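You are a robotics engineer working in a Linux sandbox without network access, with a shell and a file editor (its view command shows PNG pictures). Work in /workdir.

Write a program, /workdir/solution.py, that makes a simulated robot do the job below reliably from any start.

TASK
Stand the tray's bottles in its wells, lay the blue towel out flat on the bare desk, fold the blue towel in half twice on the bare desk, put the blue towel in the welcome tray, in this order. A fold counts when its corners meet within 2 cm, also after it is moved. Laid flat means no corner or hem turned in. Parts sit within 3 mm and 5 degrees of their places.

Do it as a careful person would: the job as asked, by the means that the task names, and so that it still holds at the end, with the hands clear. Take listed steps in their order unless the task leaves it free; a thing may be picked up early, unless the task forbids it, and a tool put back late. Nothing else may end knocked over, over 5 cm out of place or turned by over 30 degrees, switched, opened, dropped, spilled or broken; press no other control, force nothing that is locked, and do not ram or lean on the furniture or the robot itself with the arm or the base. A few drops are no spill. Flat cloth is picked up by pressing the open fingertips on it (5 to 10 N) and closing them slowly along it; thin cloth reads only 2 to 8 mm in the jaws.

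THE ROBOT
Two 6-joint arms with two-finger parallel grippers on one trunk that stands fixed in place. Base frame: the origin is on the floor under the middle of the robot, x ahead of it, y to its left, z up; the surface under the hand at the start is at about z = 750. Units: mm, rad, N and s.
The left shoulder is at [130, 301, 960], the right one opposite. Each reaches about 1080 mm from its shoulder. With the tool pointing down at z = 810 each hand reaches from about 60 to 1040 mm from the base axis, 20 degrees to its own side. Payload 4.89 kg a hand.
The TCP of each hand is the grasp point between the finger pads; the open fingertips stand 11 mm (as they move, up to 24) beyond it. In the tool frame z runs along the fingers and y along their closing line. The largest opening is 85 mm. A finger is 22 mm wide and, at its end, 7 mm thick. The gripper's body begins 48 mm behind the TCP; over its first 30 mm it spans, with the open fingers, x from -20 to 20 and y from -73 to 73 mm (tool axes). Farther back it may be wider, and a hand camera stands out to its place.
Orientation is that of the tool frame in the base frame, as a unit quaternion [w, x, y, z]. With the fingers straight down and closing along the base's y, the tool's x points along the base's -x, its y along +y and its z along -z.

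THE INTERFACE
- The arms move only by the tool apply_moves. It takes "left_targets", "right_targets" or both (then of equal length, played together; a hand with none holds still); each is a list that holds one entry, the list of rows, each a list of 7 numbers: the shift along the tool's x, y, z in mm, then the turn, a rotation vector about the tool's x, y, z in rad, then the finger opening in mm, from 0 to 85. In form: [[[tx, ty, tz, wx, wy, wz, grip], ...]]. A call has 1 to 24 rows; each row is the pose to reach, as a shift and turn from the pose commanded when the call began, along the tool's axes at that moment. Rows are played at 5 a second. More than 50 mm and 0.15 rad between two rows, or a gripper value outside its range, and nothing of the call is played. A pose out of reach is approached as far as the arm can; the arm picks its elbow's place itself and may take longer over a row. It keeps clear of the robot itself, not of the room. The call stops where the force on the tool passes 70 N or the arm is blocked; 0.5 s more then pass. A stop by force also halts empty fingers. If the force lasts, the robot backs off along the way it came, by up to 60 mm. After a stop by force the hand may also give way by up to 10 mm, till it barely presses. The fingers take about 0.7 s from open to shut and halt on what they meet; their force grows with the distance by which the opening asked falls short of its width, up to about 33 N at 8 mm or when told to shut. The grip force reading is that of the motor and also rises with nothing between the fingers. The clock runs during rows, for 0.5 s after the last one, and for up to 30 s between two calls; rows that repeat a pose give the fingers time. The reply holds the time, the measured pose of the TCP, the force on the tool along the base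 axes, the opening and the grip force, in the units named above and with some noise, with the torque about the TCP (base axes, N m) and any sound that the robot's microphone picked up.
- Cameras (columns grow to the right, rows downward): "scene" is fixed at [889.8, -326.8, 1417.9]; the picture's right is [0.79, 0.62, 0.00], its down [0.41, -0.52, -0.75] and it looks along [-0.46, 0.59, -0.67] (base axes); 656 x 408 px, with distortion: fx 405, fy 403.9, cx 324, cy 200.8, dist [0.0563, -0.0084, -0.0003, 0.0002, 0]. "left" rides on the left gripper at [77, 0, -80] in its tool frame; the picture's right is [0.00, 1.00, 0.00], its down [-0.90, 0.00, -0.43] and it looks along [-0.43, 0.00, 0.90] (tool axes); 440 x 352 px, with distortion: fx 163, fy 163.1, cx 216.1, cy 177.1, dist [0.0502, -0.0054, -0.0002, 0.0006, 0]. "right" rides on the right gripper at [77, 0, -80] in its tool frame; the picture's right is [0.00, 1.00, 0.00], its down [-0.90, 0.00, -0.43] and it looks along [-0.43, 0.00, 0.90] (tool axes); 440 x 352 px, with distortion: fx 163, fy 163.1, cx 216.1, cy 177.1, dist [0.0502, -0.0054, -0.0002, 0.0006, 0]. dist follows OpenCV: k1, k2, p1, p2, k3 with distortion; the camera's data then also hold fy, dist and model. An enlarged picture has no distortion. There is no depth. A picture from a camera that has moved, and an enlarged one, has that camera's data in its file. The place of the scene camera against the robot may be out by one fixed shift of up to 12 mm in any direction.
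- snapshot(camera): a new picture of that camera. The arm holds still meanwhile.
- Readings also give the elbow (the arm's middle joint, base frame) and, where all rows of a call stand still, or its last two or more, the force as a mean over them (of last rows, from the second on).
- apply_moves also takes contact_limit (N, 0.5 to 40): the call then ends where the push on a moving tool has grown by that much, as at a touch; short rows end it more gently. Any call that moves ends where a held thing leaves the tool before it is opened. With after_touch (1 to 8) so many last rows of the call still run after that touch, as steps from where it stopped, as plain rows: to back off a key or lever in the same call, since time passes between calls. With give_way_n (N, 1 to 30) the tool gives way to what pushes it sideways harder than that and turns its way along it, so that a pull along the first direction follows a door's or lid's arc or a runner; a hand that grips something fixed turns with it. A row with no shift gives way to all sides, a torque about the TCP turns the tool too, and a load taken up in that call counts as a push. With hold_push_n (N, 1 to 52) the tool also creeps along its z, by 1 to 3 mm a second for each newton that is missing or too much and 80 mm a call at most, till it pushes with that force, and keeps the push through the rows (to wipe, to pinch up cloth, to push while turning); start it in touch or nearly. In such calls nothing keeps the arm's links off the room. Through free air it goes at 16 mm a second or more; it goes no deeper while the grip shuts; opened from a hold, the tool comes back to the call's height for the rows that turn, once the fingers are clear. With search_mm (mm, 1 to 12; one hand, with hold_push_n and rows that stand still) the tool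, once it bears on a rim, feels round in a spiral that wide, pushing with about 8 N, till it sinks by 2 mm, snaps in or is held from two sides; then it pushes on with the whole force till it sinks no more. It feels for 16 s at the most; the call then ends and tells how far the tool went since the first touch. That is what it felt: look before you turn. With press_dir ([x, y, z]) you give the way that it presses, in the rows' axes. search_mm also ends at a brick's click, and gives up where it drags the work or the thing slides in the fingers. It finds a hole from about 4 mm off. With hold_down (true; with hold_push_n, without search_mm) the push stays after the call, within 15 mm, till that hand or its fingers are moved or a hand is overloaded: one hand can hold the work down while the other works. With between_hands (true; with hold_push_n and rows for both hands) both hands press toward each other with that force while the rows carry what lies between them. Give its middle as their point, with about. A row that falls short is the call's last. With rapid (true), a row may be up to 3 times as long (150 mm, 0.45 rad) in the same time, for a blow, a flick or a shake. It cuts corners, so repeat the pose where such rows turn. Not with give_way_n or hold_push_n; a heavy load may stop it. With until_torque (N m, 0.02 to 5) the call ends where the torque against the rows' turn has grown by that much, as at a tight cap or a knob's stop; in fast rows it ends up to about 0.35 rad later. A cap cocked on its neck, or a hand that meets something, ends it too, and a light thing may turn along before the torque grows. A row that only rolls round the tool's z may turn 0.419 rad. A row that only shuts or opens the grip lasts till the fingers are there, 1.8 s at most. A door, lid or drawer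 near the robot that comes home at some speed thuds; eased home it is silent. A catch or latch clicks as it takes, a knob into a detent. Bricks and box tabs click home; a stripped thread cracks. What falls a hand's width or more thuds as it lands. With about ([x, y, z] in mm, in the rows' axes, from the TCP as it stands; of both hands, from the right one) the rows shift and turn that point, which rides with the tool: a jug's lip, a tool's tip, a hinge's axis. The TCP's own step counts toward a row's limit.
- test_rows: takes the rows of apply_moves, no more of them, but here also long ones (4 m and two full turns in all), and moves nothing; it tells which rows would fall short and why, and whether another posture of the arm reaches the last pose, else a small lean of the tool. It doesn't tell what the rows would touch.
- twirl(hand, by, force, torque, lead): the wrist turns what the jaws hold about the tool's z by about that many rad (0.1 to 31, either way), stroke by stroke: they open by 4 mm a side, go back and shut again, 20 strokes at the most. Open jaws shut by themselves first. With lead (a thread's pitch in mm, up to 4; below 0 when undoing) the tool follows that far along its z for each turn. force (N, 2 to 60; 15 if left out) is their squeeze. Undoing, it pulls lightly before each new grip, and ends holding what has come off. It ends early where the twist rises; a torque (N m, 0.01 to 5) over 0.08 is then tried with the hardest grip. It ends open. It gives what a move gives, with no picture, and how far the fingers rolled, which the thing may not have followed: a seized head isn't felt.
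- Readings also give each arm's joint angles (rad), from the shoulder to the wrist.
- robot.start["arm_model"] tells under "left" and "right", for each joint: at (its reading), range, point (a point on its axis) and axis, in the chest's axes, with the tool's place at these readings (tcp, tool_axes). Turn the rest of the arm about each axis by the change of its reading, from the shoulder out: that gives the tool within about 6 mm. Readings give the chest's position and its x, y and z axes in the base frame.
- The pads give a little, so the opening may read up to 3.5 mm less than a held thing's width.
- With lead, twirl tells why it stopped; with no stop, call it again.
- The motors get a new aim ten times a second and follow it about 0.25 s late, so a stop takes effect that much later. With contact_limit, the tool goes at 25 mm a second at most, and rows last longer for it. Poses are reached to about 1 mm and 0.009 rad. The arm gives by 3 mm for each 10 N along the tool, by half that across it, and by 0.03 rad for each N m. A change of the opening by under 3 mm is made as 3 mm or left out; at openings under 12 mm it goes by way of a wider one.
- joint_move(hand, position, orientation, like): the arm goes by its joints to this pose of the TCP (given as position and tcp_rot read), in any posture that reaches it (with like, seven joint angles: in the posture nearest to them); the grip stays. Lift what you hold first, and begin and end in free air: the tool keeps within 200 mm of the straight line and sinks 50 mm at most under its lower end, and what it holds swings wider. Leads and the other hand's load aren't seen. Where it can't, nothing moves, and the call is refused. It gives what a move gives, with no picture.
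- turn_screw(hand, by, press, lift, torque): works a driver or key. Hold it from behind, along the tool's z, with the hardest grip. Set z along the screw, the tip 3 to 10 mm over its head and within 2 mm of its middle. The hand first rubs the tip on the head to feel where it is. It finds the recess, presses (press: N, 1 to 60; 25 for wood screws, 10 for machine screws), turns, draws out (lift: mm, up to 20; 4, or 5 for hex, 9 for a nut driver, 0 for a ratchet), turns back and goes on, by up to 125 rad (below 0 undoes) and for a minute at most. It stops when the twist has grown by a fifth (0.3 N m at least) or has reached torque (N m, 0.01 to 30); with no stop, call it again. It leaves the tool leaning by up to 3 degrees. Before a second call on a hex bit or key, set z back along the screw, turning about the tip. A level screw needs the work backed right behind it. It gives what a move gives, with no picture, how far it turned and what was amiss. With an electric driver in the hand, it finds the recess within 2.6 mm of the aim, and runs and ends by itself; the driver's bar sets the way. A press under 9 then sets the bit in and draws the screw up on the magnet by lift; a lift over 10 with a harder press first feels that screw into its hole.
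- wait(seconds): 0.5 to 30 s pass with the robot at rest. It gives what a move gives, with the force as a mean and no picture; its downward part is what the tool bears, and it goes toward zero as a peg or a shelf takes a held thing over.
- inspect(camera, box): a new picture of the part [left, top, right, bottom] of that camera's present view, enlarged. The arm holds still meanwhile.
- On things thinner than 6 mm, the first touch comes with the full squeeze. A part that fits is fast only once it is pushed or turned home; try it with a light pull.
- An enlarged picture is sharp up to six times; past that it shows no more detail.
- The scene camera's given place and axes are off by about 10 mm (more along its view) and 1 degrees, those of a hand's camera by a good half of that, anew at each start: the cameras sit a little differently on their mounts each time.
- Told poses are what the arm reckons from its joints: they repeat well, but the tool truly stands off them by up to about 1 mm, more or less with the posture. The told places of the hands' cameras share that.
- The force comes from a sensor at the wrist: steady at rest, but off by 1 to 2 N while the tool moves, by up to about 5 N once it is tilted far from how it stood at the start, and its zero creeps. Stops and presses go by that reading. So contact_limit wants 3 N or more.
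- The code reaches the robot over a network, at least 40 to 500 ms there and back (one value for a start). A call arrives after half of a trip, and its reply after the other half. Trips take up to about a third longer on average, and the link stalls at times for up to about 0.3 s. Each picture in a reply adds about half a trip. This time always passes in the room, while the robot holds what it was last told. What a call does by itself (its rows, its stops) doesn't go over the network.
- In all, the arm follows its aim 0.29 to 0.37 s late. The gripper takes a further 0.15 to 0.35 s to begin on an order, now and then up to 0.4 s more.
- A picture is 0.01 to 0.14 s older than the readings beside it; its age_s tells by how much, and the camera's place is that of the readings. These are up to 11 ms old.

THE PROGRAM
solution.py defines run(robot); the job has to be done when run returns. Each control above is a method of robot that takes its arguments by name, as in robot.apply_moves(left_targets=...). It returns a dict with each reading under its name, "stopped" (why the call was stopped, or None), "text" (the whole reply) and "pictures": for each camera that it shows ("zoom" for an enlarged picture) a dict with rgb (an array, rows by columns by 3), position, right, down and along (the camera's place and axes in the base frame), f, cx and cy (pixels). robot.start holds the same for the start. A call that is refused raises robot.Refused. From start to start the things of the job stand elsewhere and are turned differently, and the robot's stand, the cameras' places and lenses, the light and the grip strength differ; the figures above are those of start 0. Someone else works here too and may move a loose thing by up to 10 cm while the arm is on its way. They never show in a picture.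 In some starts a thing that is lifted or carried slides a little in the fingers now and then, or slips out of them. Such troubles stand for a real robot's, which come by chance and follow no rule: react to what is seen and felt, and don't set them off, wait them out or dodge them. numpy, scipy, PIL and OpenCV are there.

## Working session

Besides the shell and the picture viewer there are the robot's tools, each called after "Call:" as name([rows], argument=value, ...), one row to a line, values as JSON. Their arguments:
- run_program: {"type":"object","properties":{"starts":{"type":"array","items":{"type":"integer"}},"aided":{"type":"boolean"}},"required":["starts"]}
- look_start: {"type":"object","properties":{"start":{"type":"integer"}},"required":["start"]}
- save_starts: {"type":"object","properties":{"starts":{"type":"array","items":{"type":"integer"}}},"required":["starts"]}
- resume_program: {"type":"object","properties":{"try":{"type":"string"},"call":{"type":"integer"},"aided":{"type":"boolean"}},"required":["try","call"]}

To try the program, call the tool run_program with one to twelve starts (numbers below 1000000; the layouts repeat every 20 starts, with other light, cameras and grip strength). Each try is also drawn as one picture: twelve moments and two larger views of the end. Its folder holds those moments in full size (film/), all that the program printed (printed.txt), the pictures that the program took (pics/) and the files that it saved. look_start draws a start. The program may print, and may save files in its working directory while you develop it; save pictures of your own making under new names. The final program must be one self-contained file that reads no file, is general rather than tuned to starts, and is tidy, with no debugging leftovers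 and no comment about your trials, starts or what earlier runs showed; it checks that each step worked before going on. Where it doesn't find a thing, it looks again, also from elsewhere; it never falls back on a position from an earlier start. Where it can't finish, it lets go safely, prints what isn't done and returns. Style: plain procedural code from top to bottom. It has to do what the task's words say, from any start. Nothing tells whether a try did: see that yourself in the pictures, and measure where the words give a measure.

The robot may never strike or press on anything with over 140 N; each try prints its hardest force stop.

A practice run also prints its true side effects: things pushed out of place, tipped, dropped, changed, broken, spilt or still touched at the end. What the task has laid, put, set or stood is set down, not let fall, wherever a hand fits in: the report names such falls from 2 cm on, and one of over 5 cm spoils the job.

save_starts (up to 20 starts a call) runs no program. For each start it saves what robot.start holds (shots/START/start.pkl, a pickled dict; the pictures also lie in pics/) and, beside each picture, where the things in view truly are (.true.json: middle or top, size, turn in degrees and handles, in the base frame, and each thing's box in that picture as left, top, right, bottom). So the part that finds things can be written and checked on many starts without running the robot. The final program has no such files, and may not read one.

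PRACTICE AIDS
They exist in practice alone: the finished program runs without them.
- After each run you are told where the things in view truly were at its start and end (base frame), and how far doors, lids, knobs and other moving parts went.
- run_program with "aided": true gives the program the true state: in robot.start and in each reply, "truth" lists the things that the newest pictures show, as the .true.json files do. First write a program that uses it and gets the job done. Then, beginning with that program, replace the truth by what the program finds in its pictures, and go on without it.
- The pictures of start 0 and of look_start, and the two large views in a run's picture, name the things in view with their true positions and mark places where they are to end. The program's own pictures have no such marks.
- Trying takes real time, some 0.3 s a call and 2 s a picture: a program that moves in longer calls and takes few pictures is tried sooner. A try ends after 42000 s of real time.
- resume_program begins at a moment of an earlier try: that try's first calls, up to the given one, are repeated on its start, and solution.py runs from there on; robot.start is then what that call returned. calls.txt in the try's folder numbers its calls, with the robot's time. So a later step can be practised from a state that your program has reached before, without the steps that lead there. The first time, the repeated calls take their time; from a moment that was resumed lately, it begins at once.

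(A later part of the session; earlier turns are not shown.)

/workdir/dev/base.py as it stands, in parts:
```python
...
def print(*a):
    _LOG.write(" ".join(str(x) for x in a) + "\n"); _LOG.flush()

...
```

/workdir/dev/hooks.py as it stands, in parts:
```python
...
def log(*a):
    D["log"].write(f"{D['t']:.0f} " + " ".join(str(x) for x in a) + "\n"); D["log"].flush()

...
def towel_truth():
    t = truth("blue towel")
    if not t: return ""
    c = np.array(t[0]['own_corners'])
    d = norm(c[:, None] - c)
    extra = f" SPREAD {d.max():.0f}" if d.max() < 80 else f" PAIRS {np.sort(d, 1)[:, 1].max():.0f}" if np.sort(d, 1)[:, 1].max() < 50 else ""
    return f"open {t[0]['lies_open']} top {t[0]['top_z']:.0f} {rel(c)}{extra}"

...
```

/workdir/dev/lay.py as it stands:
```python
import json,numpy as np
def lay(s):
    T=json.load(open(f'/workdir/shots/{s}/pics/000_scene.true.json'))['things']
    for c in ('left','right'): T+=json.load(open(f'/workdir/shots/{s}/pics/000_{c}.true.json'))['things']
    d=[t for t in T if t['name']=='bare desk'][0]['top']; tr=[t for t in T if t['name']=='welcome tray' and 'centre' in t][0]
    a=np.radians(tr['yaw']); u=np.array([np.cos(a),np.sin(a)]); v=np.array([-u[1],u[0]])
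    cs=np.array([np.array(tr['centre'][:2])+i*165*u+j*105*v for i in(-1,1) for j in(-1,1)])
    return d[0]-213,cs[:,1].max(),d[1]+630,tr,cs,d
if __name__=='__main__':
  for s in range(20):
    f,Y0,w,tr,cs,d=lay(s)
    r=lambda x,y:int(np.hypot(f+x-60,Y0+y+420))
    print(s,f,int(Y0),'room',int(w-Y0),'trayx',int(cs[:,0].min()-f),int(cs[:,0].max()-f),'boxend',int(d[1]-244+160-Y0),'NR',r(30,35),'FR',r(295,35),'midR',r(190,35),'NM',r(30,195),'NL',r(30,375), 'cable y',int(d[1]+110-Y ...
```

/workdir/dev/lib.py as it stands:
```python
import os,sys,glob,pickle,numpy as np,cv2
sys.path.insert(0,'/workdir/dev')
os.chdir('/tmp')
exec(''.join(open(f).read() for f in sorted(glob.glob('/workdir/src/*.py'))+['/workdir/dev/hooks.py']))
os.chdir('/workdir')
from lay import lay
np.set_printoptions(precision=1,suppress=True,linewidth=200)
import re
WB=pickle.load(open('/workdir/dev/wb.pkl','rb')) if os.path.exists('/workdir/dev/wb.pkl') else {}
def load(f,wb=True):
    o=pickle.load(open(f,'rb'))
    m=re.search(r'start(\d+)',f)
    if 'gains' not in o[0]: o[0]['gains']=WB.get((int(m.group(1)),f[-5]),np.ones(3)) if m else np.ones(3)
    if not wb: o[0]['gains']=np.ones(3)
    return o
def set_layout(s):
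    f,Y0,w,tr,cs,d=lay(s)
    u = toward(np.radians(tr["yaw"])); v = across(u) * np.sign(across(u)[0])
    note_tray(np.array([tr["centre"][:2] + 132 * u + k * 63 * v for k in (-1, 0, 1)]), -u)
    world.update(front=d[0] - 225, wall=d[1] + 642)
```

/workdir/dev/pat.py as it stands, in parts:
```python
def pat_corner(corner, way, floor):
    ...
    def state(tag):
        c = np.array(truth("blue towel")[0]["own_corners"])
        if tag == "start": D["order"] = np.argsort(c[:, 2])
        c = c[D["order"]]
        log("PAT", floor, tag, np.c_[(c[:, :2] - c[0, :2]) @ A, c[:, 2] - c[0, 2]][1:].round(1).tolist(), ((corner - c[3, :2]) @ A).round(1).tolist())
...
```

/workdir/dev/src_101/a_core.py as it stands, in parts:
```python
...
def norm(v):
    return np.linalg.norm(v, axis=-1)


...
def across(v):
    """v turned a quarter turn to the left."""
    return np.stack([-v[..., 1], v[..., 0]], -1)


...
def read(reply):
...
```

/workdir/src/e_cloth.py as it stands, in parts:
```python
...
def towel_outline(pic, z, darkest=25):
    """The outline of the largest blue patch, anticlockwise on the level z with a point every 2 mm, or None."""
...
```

```bash
cd /workdir && cat > dev/pk.py <<'E'
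import sys,pickle,numpy as np,cv2,glob
tiles=[]
d=sys.argv[1]; lo,hi=int(sys.argv[2]),int(sys.argv[3])
for f in sorted(glob.glob(f'/workdir/runs/{d}/*.pkl')):
    n=int(f.split('/')[-1][:3])
    if lo<=n<=hi:
        im=pickle.load(open(f,'rb'))[0]['rgb'][...,::-1]
        t=cv2.resize(im,(480,384),interpolation=cv2.INTER_CUBIC); t=np.clip(t*(150/np.percentile(t,90)),0,255).astype(np.uint8)
        cv2.putText(t,str(n),(5,20),0,0.7,(255,255,255),2); tiles.append(t)
while len(tiles)%4: tiles.append(tiles[0]*0)
cv2.imwrite('/workdir/view/'+sys.argv[4]+'.png',np.vstack([np.hstack(tiles[i:i+4]) for i in range(0,len(tiles),4)]))
E
python3 dev/pk.py 103_start537 330 370 a; grep -v "still\| CV \|pinch\| size \|flat?" runs/103_start528/log.txt | sed -n 20,200p | cut -c1-150
```

```text
142 === lay_out_flat 81
149 survey 36 open 0.3 top 827 [[185,253,753],[253,142,753],[192,83,771],[76,297,753]]
149 spread False 89 [[184,103],[93,310]] stalls 0
196 taut 225 l[91,375,1090]o=3.6 r[88,40,1090]o=5.2 open 0.11 top 1091 [[105,387,795],[134,15,866],[95,44,1049],[64,410,1056]]
217 survey 105 open 0.89 top 778 [[29,392,753],[102,2,753],[262,49,759],[322,425,753]]
217 spread True 951 [[58,382],[123,20]] stalls 0
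245 lag [4]
251 taut 367 l[90,410,1090]o=4.0 r[88,39,1090]o=4.8 open 0.13 top 1080 [[84,425,1050],[82,31,1050],[117,32,815],[93,421,814]]
273 survey 116 open 0.99 top 760 [[22,420,753],[23,32,754],[317,27,753],[316,423,753]]
273 === first_fold 124
274 survey 116 open 0.99 top 760 [[22,420,753],[23,32,754],[317,27,753],[316,423,753]]
311 === second_fold 140
320 survey 59 open 0.51 top 778 [[203,424,753],[203,27,753],[208,27,758],[208,423,758]] PAIRS 7
320 FOLD1 call 143 len 401 widths [145, 151, 145] sides [403, 143, 409, 143] area 0.502 top-bottom [0, -5] [-1, -5] z [3, 3, 8, 8]
325 STACK [4, -1] true [[4, 5], [-393, 3], [-393, -2], [3, 0]] z [3, 3, 8, 8] XY 397 3D 397
347 hold l[156,374,797]o=8.0 r[-44,-770,1059]o=85.2
352 === even_out_on_desk 153
354 survey 30 open 0.26 top 794 [[205,421,753],[206,407,778],[209,423,766],[209,420,758]] SPREAD 29
354 FOLD2 call 155 len 204 widths [149, 150, 151] sides [192, 143, 203, 142] area 0.254 along [-3, -2, -5, 11] across [-2, 2, 2, -1] XY 16 3D 29 z [3,
354 curl 0.012
356 survey 30 open 0.26 top 794 [[205,421,753],[206,407,778],[209,423,766],[209,420,758]] SPREAD 29
356 FOLD2 call 157 len 204 widths [149, 150, 151] sides [193, 143, 203, 141] area 0.254 along [-3, -2, -5, 11] across [-2, 2, 2, -1] XY 16 3D 29 z [3,
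360 STACK [-12, 4] true [[5, 5], [4, 1], [7, 1], [-9, 4]] z [3, 8, 16, 28] XY 16 3D 29
360 lag [-1. 16.] [0. 0.]
368 down l[167,391,790]o=40.4 r[-44,-770,1059]o=85.2 [-0.1, 0.8, 0.3] -13.0
372 top layer l[167,375,792]o=5.2 r[-44,-770,1059]o=85.2 [-0.2, 1.0, 3.2]
383 survey 31 open 0.27 top 782 [[199,424,753],[222,419,765],[208,439,764],[204,422,758]] SPREAD 26
383 FOLD2 call 169 len 205 widths [162, 156, 153] sides [195, 143, 205, 134] area 0.263 along [2, 4, -13, 7] across [-9, -4, 0, 14] XY 24 3D 26 z [3, 
388 STACK [-9, -16] true [[-8, 9], [-10, 4], [7, 0], [-13, -14]] z [3, 8, 14, 15] XY 24 3D 26
388 lag [-18.  -3.] [-2. 17.]
395 down l[184,411,789]o=40.8 r[-44,-770,1059]o=85.2 [-0.5, 1.0, 0.9] -13.0
399 top layer l[184,394,792]o=6.4 r[-44,-770,1059]o=85.2 [-1.1, 0.9, 2.5]
411 survey 31 open 0.26 top 787 [[198,425,753],[215,421,767],[198,436,769],[205,423,758]] SPREAD 23
411 FOLD2 call 181 len 208 widths [156, 157, 154] sides [195, 144, 186, 141] area 0.259 along [1, 3, 5, -10] across [-6, 1, 11, -6] XY 23 3D 23 z [3, 
416 STACK [-63, 16] true [[12, 17], [10, 10], [8, 0], [23, 17]] z [3, 8, 17, 19] XY 23 3D 23
416 lag [13. 67.] [0. 0.]
423 down l[158,338,789]o=40.4 r[-44,-770,1059]o=85.2 [-0.6, 1.1, 2.2] -13.0
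427 top layer l[156,322,790]o=5.2 r[-44,-770,1059]o=85.2 [-0.4, 2.3, 2.1]
440 survey 30 open 0.25 top 797 [[205,420,753],[233,391,765],[220,409,769],[211,418,758]] SPREAD 42
440 FOLD2 call 193 len 194 widths [162, 166, 152] sides [179, 151, 176, 143] area 0.253 along [-10, -8, 18, 0] across [-12, -6, 16, 3] XY 40 3D 42 z [
440 SETBACK the second fold is askew l[179,319,1068]o=85.2 r[-44,-770,1059]o=85.2
444 === lay_out_flat 195
446 survey 31 open 0.25 top 797 [[205,420,753],[233,391,765],[220,409,769],[211,418,758]] SPREAD 42
446 spread False 43 [[199,255],[90,412]] stalls 0
474 lag [4]
486 taut 191 l[91,277,1090]o=4.4 r[88,38,1089]o=2.8 open 0.11 top 1084 [[110,-82,908],[97,183,968],[34,274,959],[71,131,753]]
503 lag [5]
508 survey 93 open 0.78 top 789 [[128,-80,759],[197,182,753],[219,364,753],[-24,110,708]]
510 survey 93 open 0.78 top 789 [[128,-80,759],[197,182,753],[219,364,753],[-24,110,708]]
510 drag [[220,366],[110,418]]
548 survey 95 open 0.83 top 768 [[194,13,753],[140,284,753],[91,487,753],[-9,142,686]]
548 spread True 920 [[112,466],[25,119]] stalls 0
578 taut 358 l[90,422,1090]o=4.0 r[88,40,1090]o=4.0 open 0.1 top 1078 [[98,-16,891],[87,371,820],[82,438,1053],[83,59,983]]
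600 survey 97 open 0.82 top 772 [[238,-2,770],[307,378,756],[27,429,753],[133,61,753]]
600 spread True 985 [[55,415],[71,33]] stalls 0
640 taut 382 l[91,438,1089]o=4.4 r[87,40,1089]o=8.0 open 0.11 top 1082 [[125,0,916],[96,372,826],[86,454,1051],[94,68,1018]]
660 survey 90 open 0.76 top 781 [[152,0,753],[57,372,753],[275,443,763],[248,61,758]]
660 spread True 911 [[86,364],[174,19]] stalls 1
691 lag [4]
700 taut 356 l[90,407,1089]o=5.2 r[88,40,1090]o=5.2 open 0.09 top 1077 [[84,27,1049],[82,421,1050],[100,422,809],[110,28,812]]
724 survey 112 open 0.96 top 777 [[21,29,753],[50,418,753],[317,424,753],[318,25,756]]
724 spread True 921 [[82,413],[47,44]] stalls 0
762 taut 370 l[90,412,1090]o=6.0 r[88,39,1090]o=5.2 open 0.14 top 1081 [[82,25,1052],[81,404,1042],[111,437,843],[89,42,812]]
784 survey 98 open 0.84 top 770 [[269,21,766],[256,411,760],[78,441,753],[39,45,753]]
784 spread True 956 [[103,424],[66,58]] stalls 1
790 lag [1, 5]
813 lag [4]
819 taut 370 l[90,412,1090]o=4.0 r[88,39,1090]o=4.8 open 0.13 top 1082 [[96,27,815],[85,420,812],[81,426,1053],[83,30,1050]]
838 lag [6]
842 survey 115 open 0.99 top 770 [[317,25,753],[316,424,753],[21,420,753],[46,29,753]]
842 spread True 925 [[50,406],[71,48]] stalls 0
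880 taut 360 l[90,402,1090]o=4.8 r[87,39,1090]o=6.0 open 0.13 top 1085 [[117,6,841],[81,399,811],[81,418,1054],[80,30,1050]]
898 lag [4]
903 survey 100 open 0.85 top 780 [[66,6,754],[43,404,756],[273,416,759],[266,25,759]]
903 spread True 958 [[71,391],[89,23]] stalls 1
925 lag [4]
931 taut 368 l[90,410,1090]o=4.0 r[86,38,1090]o=3.6 open 0.11 top 1080 [[84,30,1049],[80,423,1053],[87,424,811],[106,28,816]]
954 survey 115 open 0.98 top 771 [[45,31,753],[18,420,755],[315,426,754],[316,27,753]]
954 spread True 971 [[45,409],[78,43]] stalls 1.6
985 taut 367 l[89,409,1090]o=4.8 r[87,38,1090]o=4.0 open 0.11 top 1079 [[82,31,1021],[80,422,1052],[89,402,811],[127,14,850]]
1007 survey 97 open 0.82 top 779 [[243,30,759],[269,421,762],[42,402,754],[82,5,753]]
1007 spread True 956 [[69,390],[104,22]] stalls 2.6
1034 lag [5]
1040 taut 368 l[89,410,1090]o=4.0 r[88,38,1090]o=4.8 open 0.12 top 1081 [[99,26,814],[78,423,810],[82,425,1050],[85,31,1050]]
1062 survey 116 open 0.98 top 760 [[317,28,753],[316,427,753],[19,421,753],[23,34,753]]
1062 === first_fold 413
1064 survey 116 open 0.98 top 760 [[317,28,753],[316,427,753],[19,421,753],[23,34,753]]
1091 lag [4]
1104 === second_fold 430
1113 survey 58 open 0.5 top 780 [[206,28,757],[191,425,760],[202,423,753],[197,26,753]] PAIRS 13
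1113 FOLD1 call 433 len 396 widths [143, 150, 146] sides [403, 143, 396, 142] area 0.491 top-bottom [2, -9] [2, 11] z [3, 3, 7, 10]
1118 STACK [2, 11] true [[-396, 10], [1, 1], [-394, 1], [3, 12]] z [3, 3, 7, 10] XY 399 3D 399
1118 SETBACK the corners of the first fold do not meet l[187,402,862]o=84.8 r[-40,-770,1059]o=85.2
1122 === lay_out_flat 437
1126 survey 59 open 0.5 top 780 [[206,28,757],[191,425,760],[202,423,753],[197,26,753]] PAIRS 13
1126 spread True 1157 [[182,39],[179,408]] stalls 0
1157 taut 369 l[91,412,1090]o=6.8 r[87,40,1089]o=8.4 open 0.15 top 1082 [[93,39,1061],[93,429,1072],[95,427,1060],[91,36,1060]] PAIRS 12
1179 survey 62 open 0.53 top 769 [[3,40,755],[18,426,756],[37,423,767],[34,38,765]] PAIRS 33
1179 spread True 1184 [[139,39],[145,424]] stalls 0
1215 taut 384 l[90,438,1089]o=3.6 r[87,41,1089]o=8.0 open 0.13 top 1081 [[86,29,949],[81,421,901],[66,434,967],[69,40,987]]
1236 survey 68 open 0.57 top 772 [[170,32,756],[127,426,756],[187,436,766],[201,43,764]]
1236 spread True 1081 [[295,57],[281,429]] stalls 0
1264 lag [5]
1271 taut 371 l[90,413,1090]o=8.0 r[88,38,1090]o=4.0 open 0.12 top 1082 [[86,40,891],[74,433,918],[64,424,983],[76,32,983]]
1293 survey 76 open 0.64 top 769 [[239,41,753],[206,438,753],[132,427,753],[139,31,753]]
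1293 spread True 979 [[54,413],[66,40]] stalls 0
1328 taut 373 l[90,414,1090]o=4.4 r[88,38,1090]o=7.6 open 0.12 top 1083 [[97,39,905],[89,434,930],[77,413,949],[80,30,996]]
1349 survey 68 open 0.57 top 768 [[140,38,753],[161,433,755],[171,412,763],[220,22,759]]
1349 SETBACK the towel does not lie flat l[230,220,1070]o=85.2 r[-40,-771,1058]o=84.8
1352 === lay_out_flat 516
1354 survey 68 open 0.57 top 768 [[140,38,753],[161,433,755],[171,412,763],[220,22,759]]
1354 SETBACK the towel does not lie flat l[230,220,1070]o=85.2 r[-40,-771,1058]o=50.0
```

View /workdir/view/a.png

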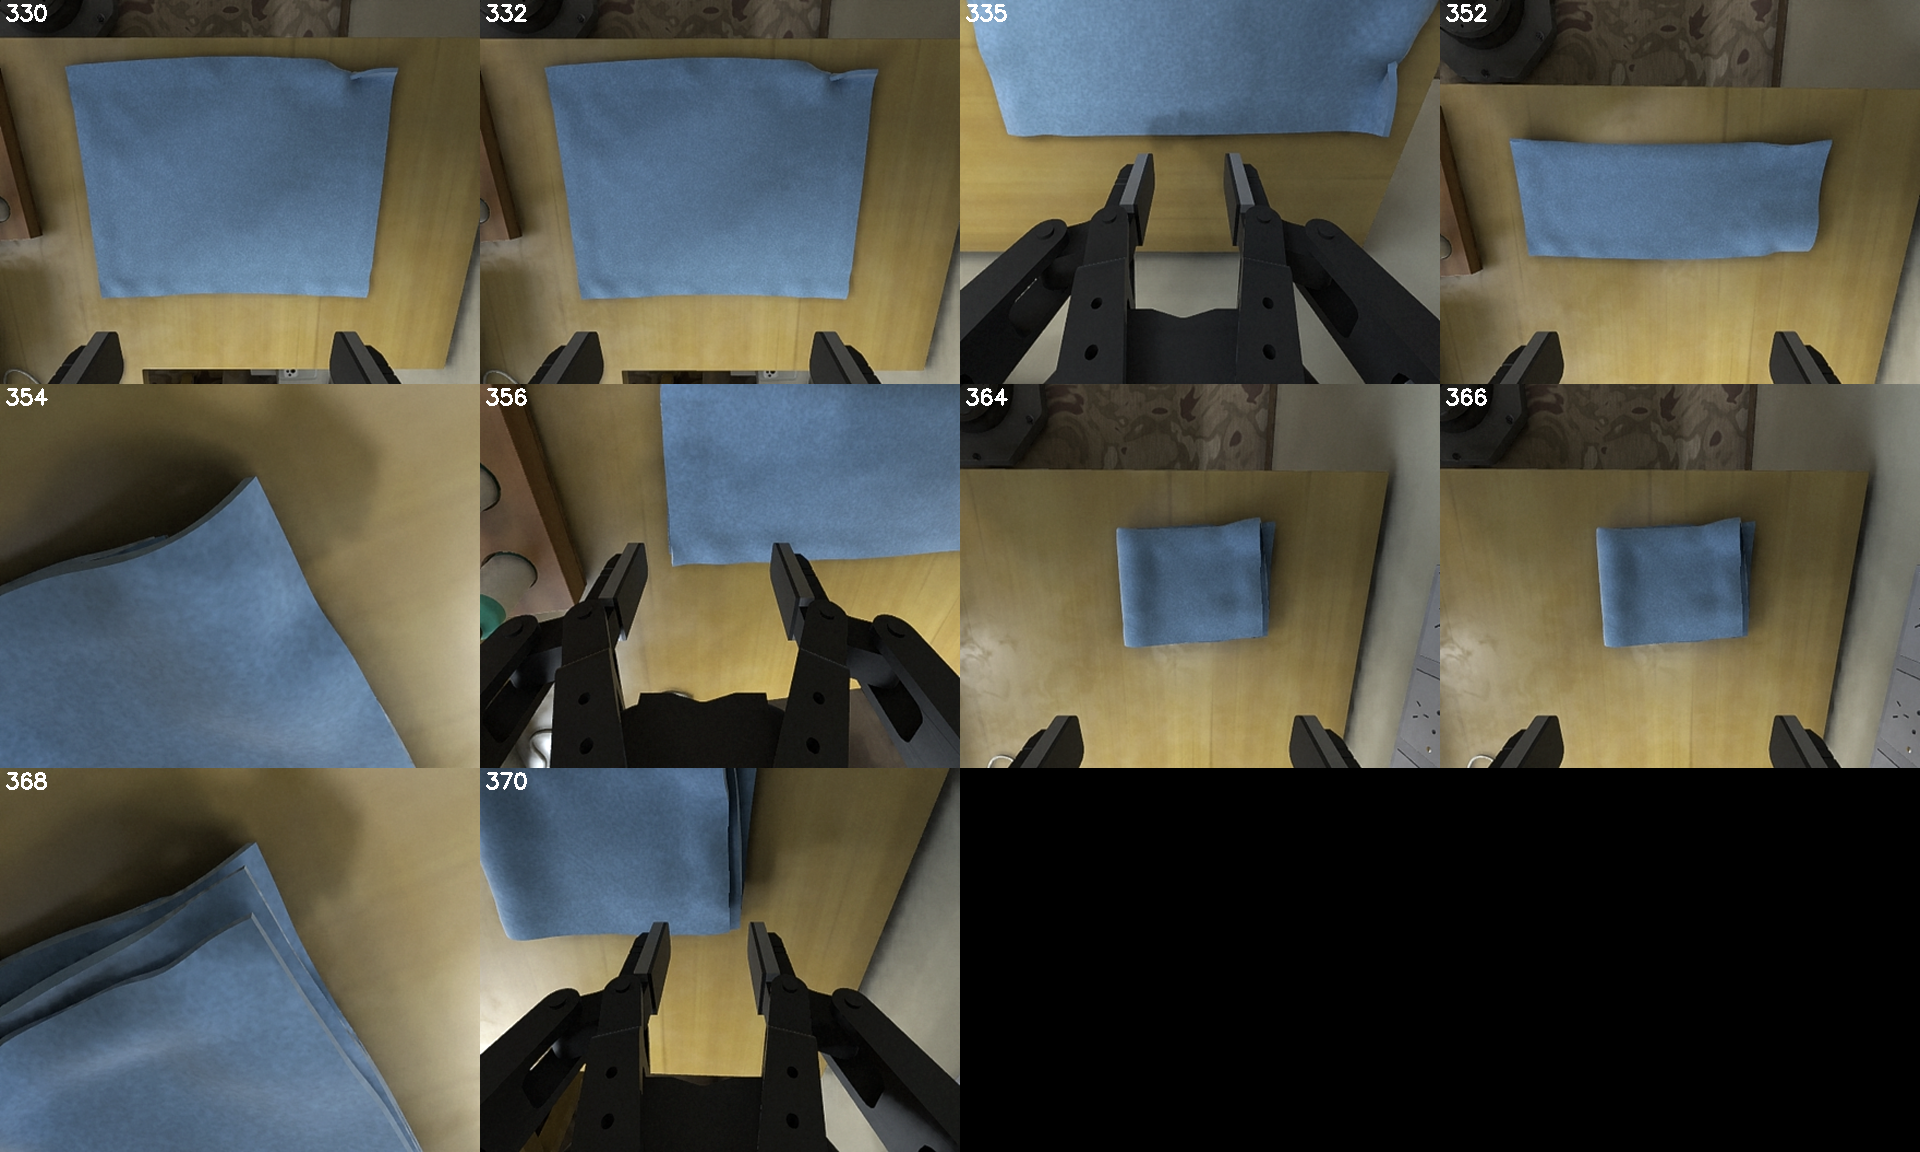

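```bash
cd /workdir && python3 dev/pk.py 103_start528 157 193 a; grep -n "FOLD2\|TRAY" runs/103_start558/log.txt | cut -c1-30 | tr '\n' ' '; cat > dev/notch.py <<'E'
import sys; sys.path.insert(0,'/workdir/dev')
from lib import *
R=[]
for f in sorted(glob.glob('/workdir/runs/09[1-9]*/log.txt')+glob.glob('/workdir/runs/10*/log.txt')+glob.glob('/workdir/runs/07[0-9]*/log.txt')):
    L=open(f).read().split('\n')
    for i,l in enumerate(L):
        m=re.search(r'=== first_fold (\d+)',l)
        if not m: continue
        p=f[:-7]+'%03d_l.pkl'%int(m.group(1))
        if not os.path.exists(p): continue
        pic,tr,hd,w=load(p)
        t=[x for x in tr or [] if x['name']=='blue towel']
        if not t: continue
        o=towel_outline(pic,754)
        if o is None: continue
        hull=cv2.convexHull(o.astype(np.float32))
        notch=max(cv2.pointPolygonTest(hull,tuple(q),True) for q in o)
        a,b=np.roll(o,20,0),np.roll(o,-20,0); u=(b-a)/norm(b-a)[:,None]
        kink=((o-a)*across(u)).sum(1).max()
        nx=next((x for x in L[i:] if ' FOLD1 ' in x),'')
        R.append((round(kink,1),round(notch,1),f.split('/')[3],m.group(1),round(t[0]['top_z']),int(np.array(t[0]['own_corners'])[:,2].max()),t[0]['lies_open'],nx[nx.find('top-b')+10:]))
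R.sort(reverse=True); print(len(R))
for r in R[:22]: print(*r)
print('--- high'); 
for r in sorted(R,key=lambda r:-r[4])[:20]: print(*r)
E
python3 dev/notch.py
```

```text
52:322 FOLD2 call 139 len 202  56:324 FOLD2 call 141 len 203  65:359 FOLD2 call 153 len 193  74:389 FOLD2 call 165 len 195  83:419 FOLD2 call 177 len 194  92:450 FOLD2 call 189 len 194  101:480 FOLD2 call 201 len 200 111:508 FOLD2 call 213 len 200 120:554 TRAY call 231 len 209  130:586 TRAY call 243 len 207  140:617 TRAY call 255 len 205  150:647 TRAY call 267 len 208  158:669 TRAY call 276 len 208  95
10.3 13.8 076_start130 170 772 772 0.98  [8, -9] [16, -22] z [3, 3, 9, 15]
8.8 9.4 103_start537 330 776 776 0.99  [2, -7] [-16, 51] z [3, 3, 3, 11]
3.5 8.4 099_start430 108 761 755 0.98  [-1, -7] [-2, -6] z [3, 4, 8, 8]
3.1 8.1 103_start538 107 760 753 0.98  [0, -13] [-3, -10] z [3, 5, 7, 8]
2.8 8.7 099_start425 128 760 753 0.99  [2, -8] [-1, 14] z [3, 3, 8, 9]
2.5 8.8 100_start443 127 760 753 0.98  [-1, -5] [0, -6] z [3, 5, 10, 11]
2.5 7.9 103_start522 174 760 753 0.99  [0, -7] [-3, -5] z [3, 3, 7, 8]
2.5 7.8 099_start422 146 760 754 0.98  [0, -8] [-3, -6] z [3, 3, 7, 8]
2.5 4.9 094_start207 265 771 771 1.0  [0, -6] [-3, -11] z [4, 5, 9, 14]
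2.4 10.4 071_start125 129 759 754 0.99  [-2, -7] [-3, -9] z [3, 4, 6, 8]
2.4 10.2 099_start438 127 762 758 0.96  [-2, -11] [-4, -12] z [3, 6, 7, 14]
2.4 7.0 103_start558 107 763 758 0.98  [-1, -13] [-5, -10] z [3, 5, 5, 13]
2.4 6.4 076_start132 142 759 753 0.98  [-2, -5] [-6, -10] z [3, 5, 6, 8]
2.3 10.5 091_start178 159 759 755 0.98  [2, -6] [2, -4] z [3, 3, 9, 11]
2.3 10.1 071_start127 318 773 759 0.98  [-5, 20] [5, -6] z [4, 4, 6, 14]
2.3 7.2 071_start121 140 759 753 0.99  [-3, -6] [-4, -12] z [3, 4, 7, 9]
2.2 10.1 099_start421 388 760 755 0.98  [-4, -11] [-3, -9] z [3, 5, 6, 10]
2.2 6.3 098_start411 123 762 753 1.0  [1, -4] [-1, -3] z [3, 3, 9, 9]
2.1 9.1 099_start429 286 759 754 0.99  [0, -3] [-2, -5] z [3, 3, 8, 9]
2.1 8.4 091_start141 112 760 757 0.98  [-4, -11] [-4, -11] z [4, 6, 7, 14]
2.1 8.1 094_start212 127 760 754 0.99  [9, -7] [6, 17] z [3, 4, 8, 8]
2.1 7.2 098_start409 164 760 760 0.99  [2, 0] [2, -6] z [3, 3, 8, 18]
--- high
8.8 9.4 103_start537 330 776 776 0.99  [2, -7] [-16, 51] z [3, 3, 3, 11]
2.3 10.1 071_start127 318 773 759 0.98  [-5, 20] [5, -6] z [4, 4, 6, 14]
10.3 13.8 076_start130 170 772 772 0.98  [8, -9] [16, -22] z [3, 3, 9, 15]
2.5 4.9 094_start207 265 771 771 1.0  [0, -6] [-3, -11] z [4, 5, 9, 14]
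1.9 5.5 100_start477 146 766 766 1.0  [-3, -7] [0, -4] z [3, 3, 14, 15]
1.2 9.0 099_start433 229 765 765 1.0  [-9, 4] [-8, -11] z [3, 3, 10, 11]
2.4 7.0 103_start558 107 763 758 0.98  [-1, -13] [-5, -10] z [3, 5, 5, 13]
2.4 10.2 099_start438 127 762 758 0.96  [-2, -11] [-4, -12] z [3, 6, 7, 14]
2.2 6.3 098_start411 123 762 753 1.0  [1, -4] [-1, -3] z [3, 3, 9, 9]
2.1 4.1 103_start530 174 762 753 1.0  [1, -6] [1, -9] z [3, 3, 7, 8]
1.7 9.2 091_start156 277 762 762 0.98  [0, -7] [-3, -2] z [3, 3, 8, 19]
1.6 9.2 091_start156 271 762 762 0.98  [0, -7] [-3, -2] z [3, 3, 8, 19]
1.4 7.2 103_start535 163 762 757 0.98  [0, -10] [0, -10] z [3, 4, 5, 8]
1.1 6.6 094_start209 129 762 762 1.0  [0, -6] [0, -6] z [3, 3, 10, 11]
1.0 4.0 076_start126 644 762 762 1.0  [0, -3] [-3, -7] z [3, 3, 10, 21]
3.5 8.4 099_start430 108 761 755 0.98  [-1, -7] [-2, -6] z [3, 4, 8, 8]
2.1 6.3 100_start478 106 761 754 0.99  [-1, -12] [-6, -12] z [3, 6, 7, 10]
1.8 8.7 091_start143 134 761 754 0.98  [-1, -7] [-1, -8] z [3, 3, 6, 10]
1.7 6.4 100_start444 124 761 754 0.99  [0, -5] [-2, -4] z [3, 3, 8, 8]
1.6 8.7 071_start124 126 761 753 0.98  [0, -6] [-2, -4] z [3, 3, 8, 8]
```

View /workdir/view/a.png

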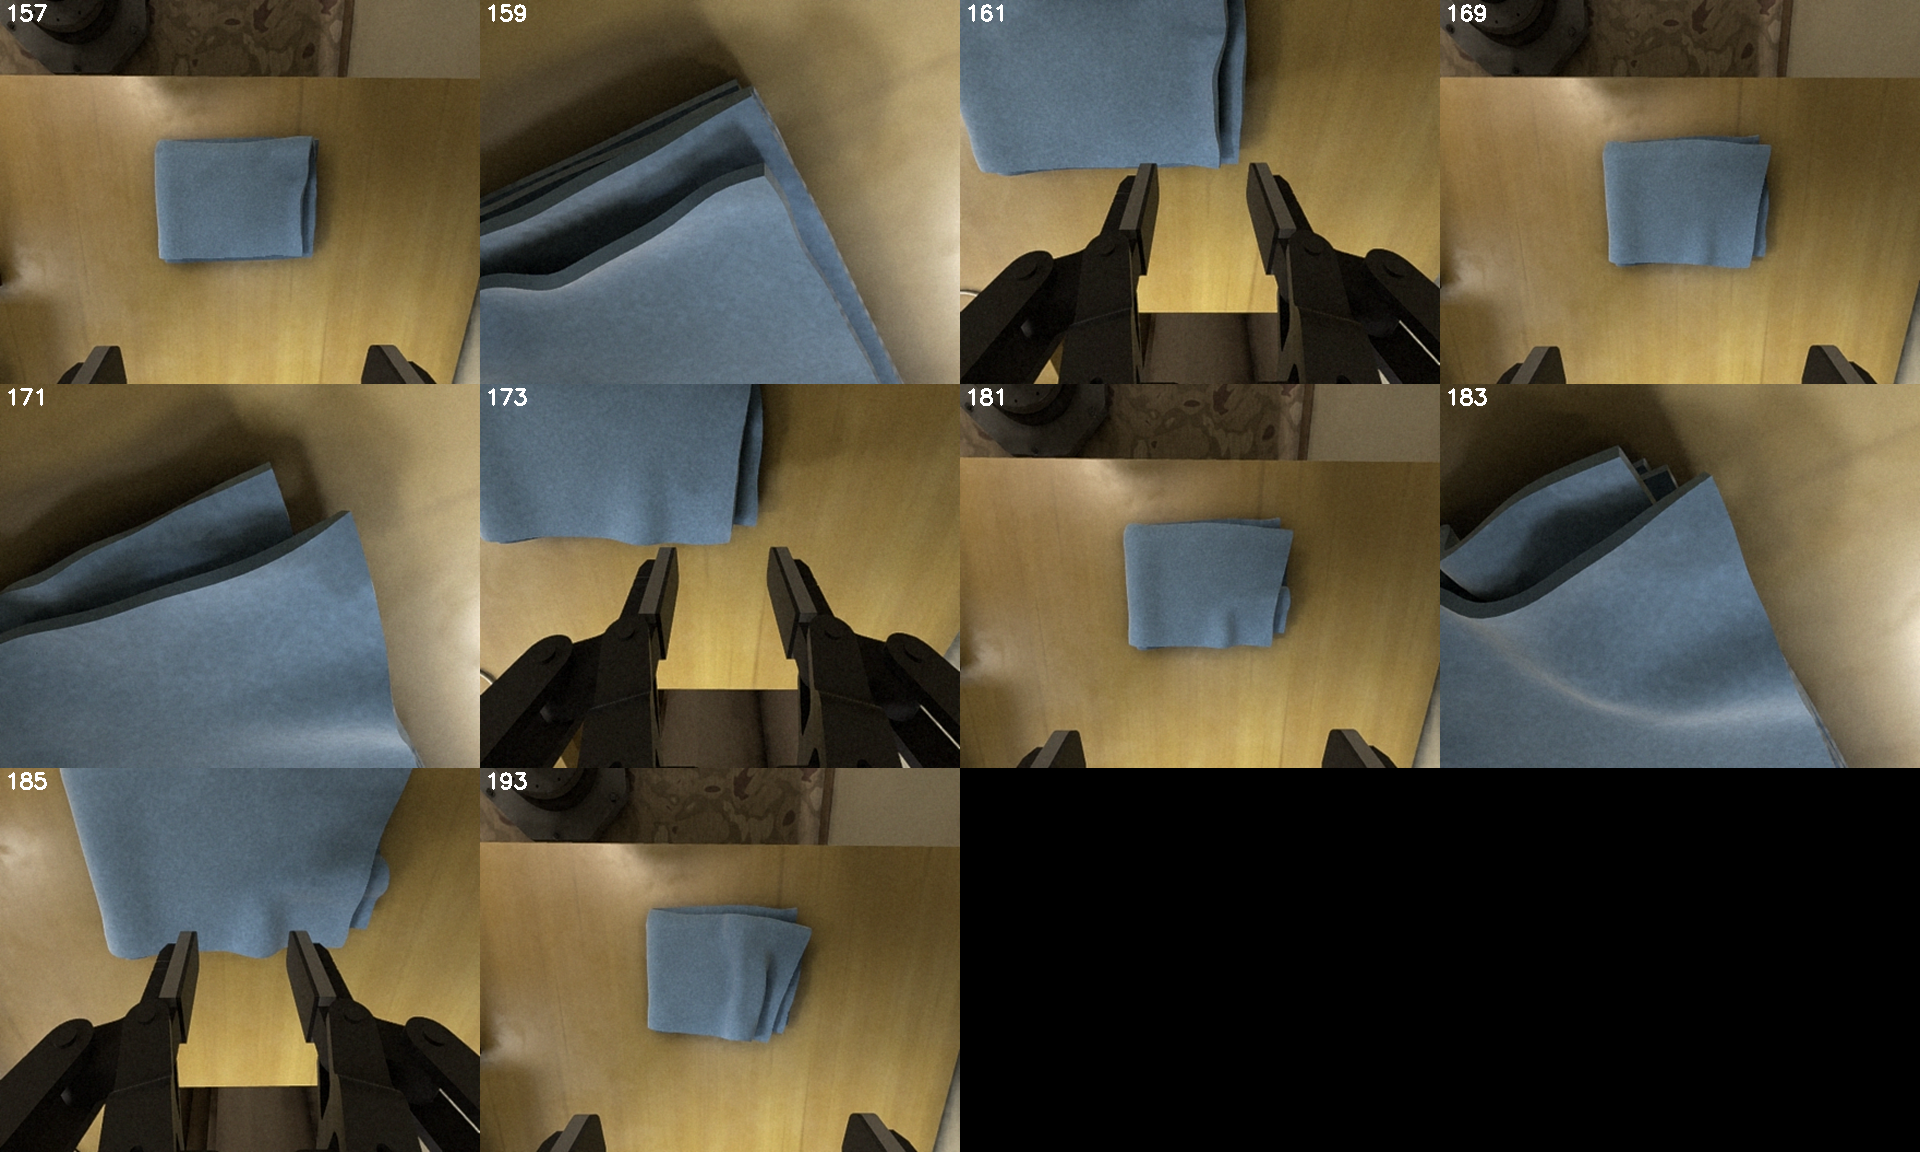

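```bash
cd /workdir && cat > dev/pk2.py <<'E'
import sys,pickle,numpy as np,cv2,glob,re
tiles=[]
for d in sys.argv[1:]:
  for l in open(f'/workdir/runs/{d}/log.txt'):
    m=re.search(r' CV (desk|tray) (\d+)',l)
    if m:
        im=pickle.load(open(f'/workdir/runs/{d}/{int(m.group(2)):03d}_l.pkl','rb'))[0]['rgb'][...,::-1]
        t=cv2.resize(im,(384,307),interpolation=cv2.INTER_CUBIC); t=np.clip(t*(170/np.percentile(t,90)),0,255).astype(np.uint8)
        cv2.putText(t,d[-3:]+' '+m.group(2),(5,20),0,0.7,(255,255,255),2); tiles.append(t)
while len(tiles)%5: tiles.append(tiles[0]*0)
cv2.imwrite('/workdir/view/a.png',np.vstack([np.hstack(tiles[i:i+5]) for i in range(0,len(tiles),5)]))
E
python3 dev/pk2.py 103_start558 103_start527 103_start522 103_start557; cat src/f_flat.py
```

```text
# ---------------------------------------------------------------- laying the towel flat

def edge_from(outline, corner, step, all_tips):
    """The hem that leaves this corner: its end, whether that is a tip, and whether the outline follows it all the way."""
    indices = (corner["index"] + step * np.arange(len(outline) // 2)) % len(outline)
    run, farthest = outline[indices] - outline[indices[0]], corner["point"]
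    by_index = {tip["index"]: tip for tip in all_tips}
    for k in np.flatnonzero((norm(run) > 195) & (norm(run) < TOWEL_LONG + 15)):
        inward = step * run[:k] @ across(unit(run[k]))
        straight = np.abs(inward).max() < 0.06 * norm(run[k])
        tip = by_index.get(indices[k])
        if tip and norm(run[k]) > 220:
            shows = straight or tip["square"] and inward.min() > -40 and inward.max() < 70
            if shows or unit(run[k]) @ unit(run[30]) > 0.97:
                return tip["point"], True, shows
        if straight:
            farthest = outline[indices[k]]
    return farthest, False, True


def hem_hold(worth, a, b, whole):
    """A hold by the ends of the stretch of hem that runs anticlockwise from a to b."""
    along = unit(b - a)
    points = np.maximum([a + 15 * along, b - 15 * along] + 24 * across(along), [world["front"] + 25, -np.inf])
    return {"worth": worth - 0.35 * ((a + b)[0] - 2 * world["front"]), "tips": (a, b), "points": points, "whole": whole}


def tip_hold(outline, a, b, bonus=0):
    """A hold by any two tips of the outline."""
    points = a + 26 * inward_at(outline, a), b + 26 * inward_at(outline, b)
    return {"worth": bonus + norm(a - b) - 0.7 * ((a + b)[0] - 2 * world["front"]), "tips": (a, b), "points": points, "whole": False}


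def corner_holds(outline, corner, all_tips):
    """The holds by the two hems that leave this corner; a long hem is worth most."""
    edges = {step: edge_from(outline, corner, step, all_tips) for step in (1, -1)}
    for step, (end, is_tip, shows) in edges.items():
        length, other = norm(end - corner["point"]), norm(edges[-step][0] - corner["point"])
        whole = is_tip and shows
        is_long = length > TOWEL_SHORT + 20 or not whole and all(edges[-step][1:]) and abs(other - TOWEL_SHORT) < 25
        is_short = whole and abs(length - TOWEL_SHORT) < 25 or other > TOWEL_SHORT + 20
        bonus = 500 + 100 * whole if is_long else 150 if is_short else 300
        if not shows:
            yield tip_hold(outline, corner["point"], end, bonus)
        elif length > 0:
            yield hem_hold(length + bonus, *(corner["point"], end)[::step], whole and length > TOWEL_LONG - 25)


def holds(outline, places=None):
    """The best ways to hold the towel: by a long hem, another hem, the tips that were dragged to these places, or tips far apart."""
    all_tips, shown = tips(outline), area(outline) / TOWEL_AREA
    found = [tip_hold(outline, a, b) for a, b in combinations([tip["point"] for tip in all_tips], 2) if 200 < norm(a - b) < 440]
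    found += [hold for tip in all_tips if tip["square"] and shown > 0.36 for hold in corner_holds(outline, tip, all_tips)]
    corners, sides = as_rectangle(outline)
    found += [hem_hold(950, corners[i], corners[i + 1], True) for i in (0, 2) if shown > 0.8 and abs(sides[i] - TOWEL_LONG) < 25]
    if shown < 0.58 and np.abs(sides[::2] - TOWEL_LONG).max() < 25:
        found.append(hem_hold(1300, *far_corners(outline), True))
    if places is not None:
        points = [(tip["point"], 0) for tip in all_tips] + [(point, 45) for point in outline[::4]]
        found.append(tip_hold(outline, *(min(points, key=lambda p: norm(p[0] - place) + p[1])[0] for place in places), 300))
    best = []
    for hold in sorted(found, key=lambda hold: -hold["worth"]):
        overhangs = all(tip[0] < world["front"] + 8 for tip in hold["tips"])
        usable = hold["worth"] > -50 and not overhangs and norm(np.subtract(*hold["points"])) > LEAST_SPAN
        if usable and len(best) < 6 and all(norm(sum(hold["tips"]) - sum(other["tips"])) > 15 for other in best):
            hold["poses"] = pair_poses(*hold["points"], 1.3)
            if not hold["poses"]:
                moved, _, end = drag_for(hold)
                hold["worth"] -= max(hold["worth"], 200) * (0.25 + norm(end - moved) / 800)
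            best.append(hold)
    return sorted(best, key=lambda hold: -hold["worth"])


def drag_for(hold):
    """Which tip of this hold has to be dragged before its hand can pinch it, which one stays, and where the drag ends."""
    (right, point), (left, _) = sorted(zip(hold["tips"], hold["points"]), key=lambda pair: pair[1] @ toward(1.15))
    if point[1] < world["tray_end"] + 130 and pinch_poses("right", point, -1.3, 0.8):
        return left, right, np.maximum(point + [0, np.clip(0.9 * norm(left - right), 270, 330)], on_desk(110, 0))
    return right, left, on_desk(np.clip(point[0] - world["front"], 80, 140), 55)


def hang_taut():
    """Lifts the pinched towel clear of the desk and draws it taut between the hands."""
    lift(HANDS, 900)
    right, left = fingertips("right")[:2], fingertips("left")[:2]
    span, angle = norm(left - right), heading(left - right)
    base = on_desk(90, 42)
    paths = {h: [] for h in HANDS}
    for part in (1 / 3, 2 / 3, 1):
        paths["right"].append(at(right + part * (base - right), 876 + 190 * part))
        paths["left"].append(paths["right"][-1] + at(span * toward(angle + part * (np.pi / 2 - angle)), 0))
    carry(paths, speed=150, rest=2)
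    room = min(base[1] + 430, world["wall"] - 90) - hand["left"]["p"][1]
    if abs(span + 30 - TOWEL_LONG) > 11 and route({"left": [(hand["left"]["p"] + [0, room, 0], None, None)]}, speed=20, contact_limit=3):
        move("left", hand["left"]["p"] - [0, 4, 0], rest=2)
    log("taut", round(span), hands(), towel_truth())  # dev
    check_held(HANDS)


def draw_over_edge():
    """Lowers the hanging towel before the desk's edge and draws it onto the desk, which brings its free corners to the front."""
    sides = {h: fingertips(h)[1] - world["tray_end"] for h in HANDS}
    last = deepest(285, sides["right"], 770)
    for stage in (((-33, 1066), (-33, 810)), ((last - 75, 800), (last, 770))):
        carry({h: [at(on_desk(depth, sides[h]), z) for depth, z in stage] for h in HANDS})
    let_go(HANDS, 40, toward(0))


def lay_toward_robot():
    """Lays the towel down that hangs from a long hem, that hem nearest."""
    sides = {h: fingertips(h)[1] - world["tray_end"] for h in HANDS}
    hang, last = TOWEL_SHORT - 40, 62
    drag = deepest(380, sides["right"], DESK + hang + 20) - last - hang
    lay_down({h: on_desk(last, sides[h]) for h in HANDS}, hang, drag)
    let_go(HANDS, 75, np.zeros(2))


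def pinch_near(outline, point):
    """Pinches the towel's border with the left hand, as near to this point as the hand gets."""
    for tip in sorted(outline[::4], key=lambda p: norm(p - point)):
        inward = inward_at(outline, tip)
        poses = pinch_poses("left", tip + 26 * inward, wrap(heading(inward) - np.pi / 2 - 0.5, np.pi) + 0.5, 0.8)
        if poses:
            return pinch({"left": poses[0][1:]})
    raise Trouble("the towel lies out of reach")


def bring_within_reach(outline, hold):
    """Drags one tip of this hold to where its hand can pinch it; gives where both tips should be then."""
    moved, kept, end = drag_for(hold)
    log("drag", rel([moved, end]))  # dev
    pinch_near(outline, moved)
    start = fingertips("left")[:2]
    travel({"left": [(at(start, 835), None, None), (at(end, 835), None, None), (at(end, 795), None, None)]}, speed=100)
    let_go(["left"], 60, unit(end - start))
    return kept, end + 25 * unit(end - kept)


def draw_out(outline):
    """Hangs the towel from its farthest tip and lays it down in a line along the desk."""
    log("draw out")  # dev
    pinch_near(outline, outline[np.argmax(norm(outline - outline.mean(0)))])
    lift(["left"], 1000)
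    carry({"left": [at(fingertips("left"), 1200), at(on_desk(150, 70), 1200)]}, 0, rest=3)
    carry({"left": [at(on_desk(150, 70), 1110), at(on_desk(150, 220), 1010), at(on_desk(150, 430), 775)]}, 0)
    let_go(["left"], 50, toward(np.pi / 2))


def lay_out_flat():
    """Spreads the towel again and again till it lies flat, its long sides along the desk; gives the poses for the first fold."""
    best, stalls, drags, failures, toward_robot = 0, 0, 0, 0, False
    for _ in range(36):
        outline = survey()
        dev_round(outline)  # dev
        poses, shown = midline_poses(outline), area(outline) / TOWEL_AREA
        if poses:
            return poses
        if world["time"] > PATIENCE:
            break
        if not drags:
            stalls = 0 if shown > 1.03 * best else stalls + (0.6 if shown > 0.9 else 1)
            best, places = max(best, shown), None
        choices = [hold for hold in holds(outline, places) if hold["poses"] or drags < 2]
        choices = choices if drags else choices[max(int(stalls) - 3, 0) + failures // 2:]
        try:
            if not choices or stalls > 5:
                best, drags, toward_robot = 0, 0, False
                draw_out(outline)
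            elif choices[0]["poses"]:
                log("spread", choices[0]["whole"], round(choices[0]["worth"]), rel(choices[0]["points"]), "stalls", stalls)  # dev
                pinch(choices[0]["poses"])
                hang_taut()
                drags, toward_robot = 0, choices[0]["whole"] and not toward_robot
                if toward_robot:
                    lay_toward_robot()
                else:
                    draw_over_edge()
            else:
                places = bring_within_reach(outline, choices[0])
                drags += 1
            failures = 0
        except Trouble as trouble:
            print("Setback:", trouble)
            log("trouble", trouble, hands())  # dev
            put_towel_down()
            best, drags, failures = 0, 0, failures + 1
    raise Trouble("the towel does not lie flat")
```

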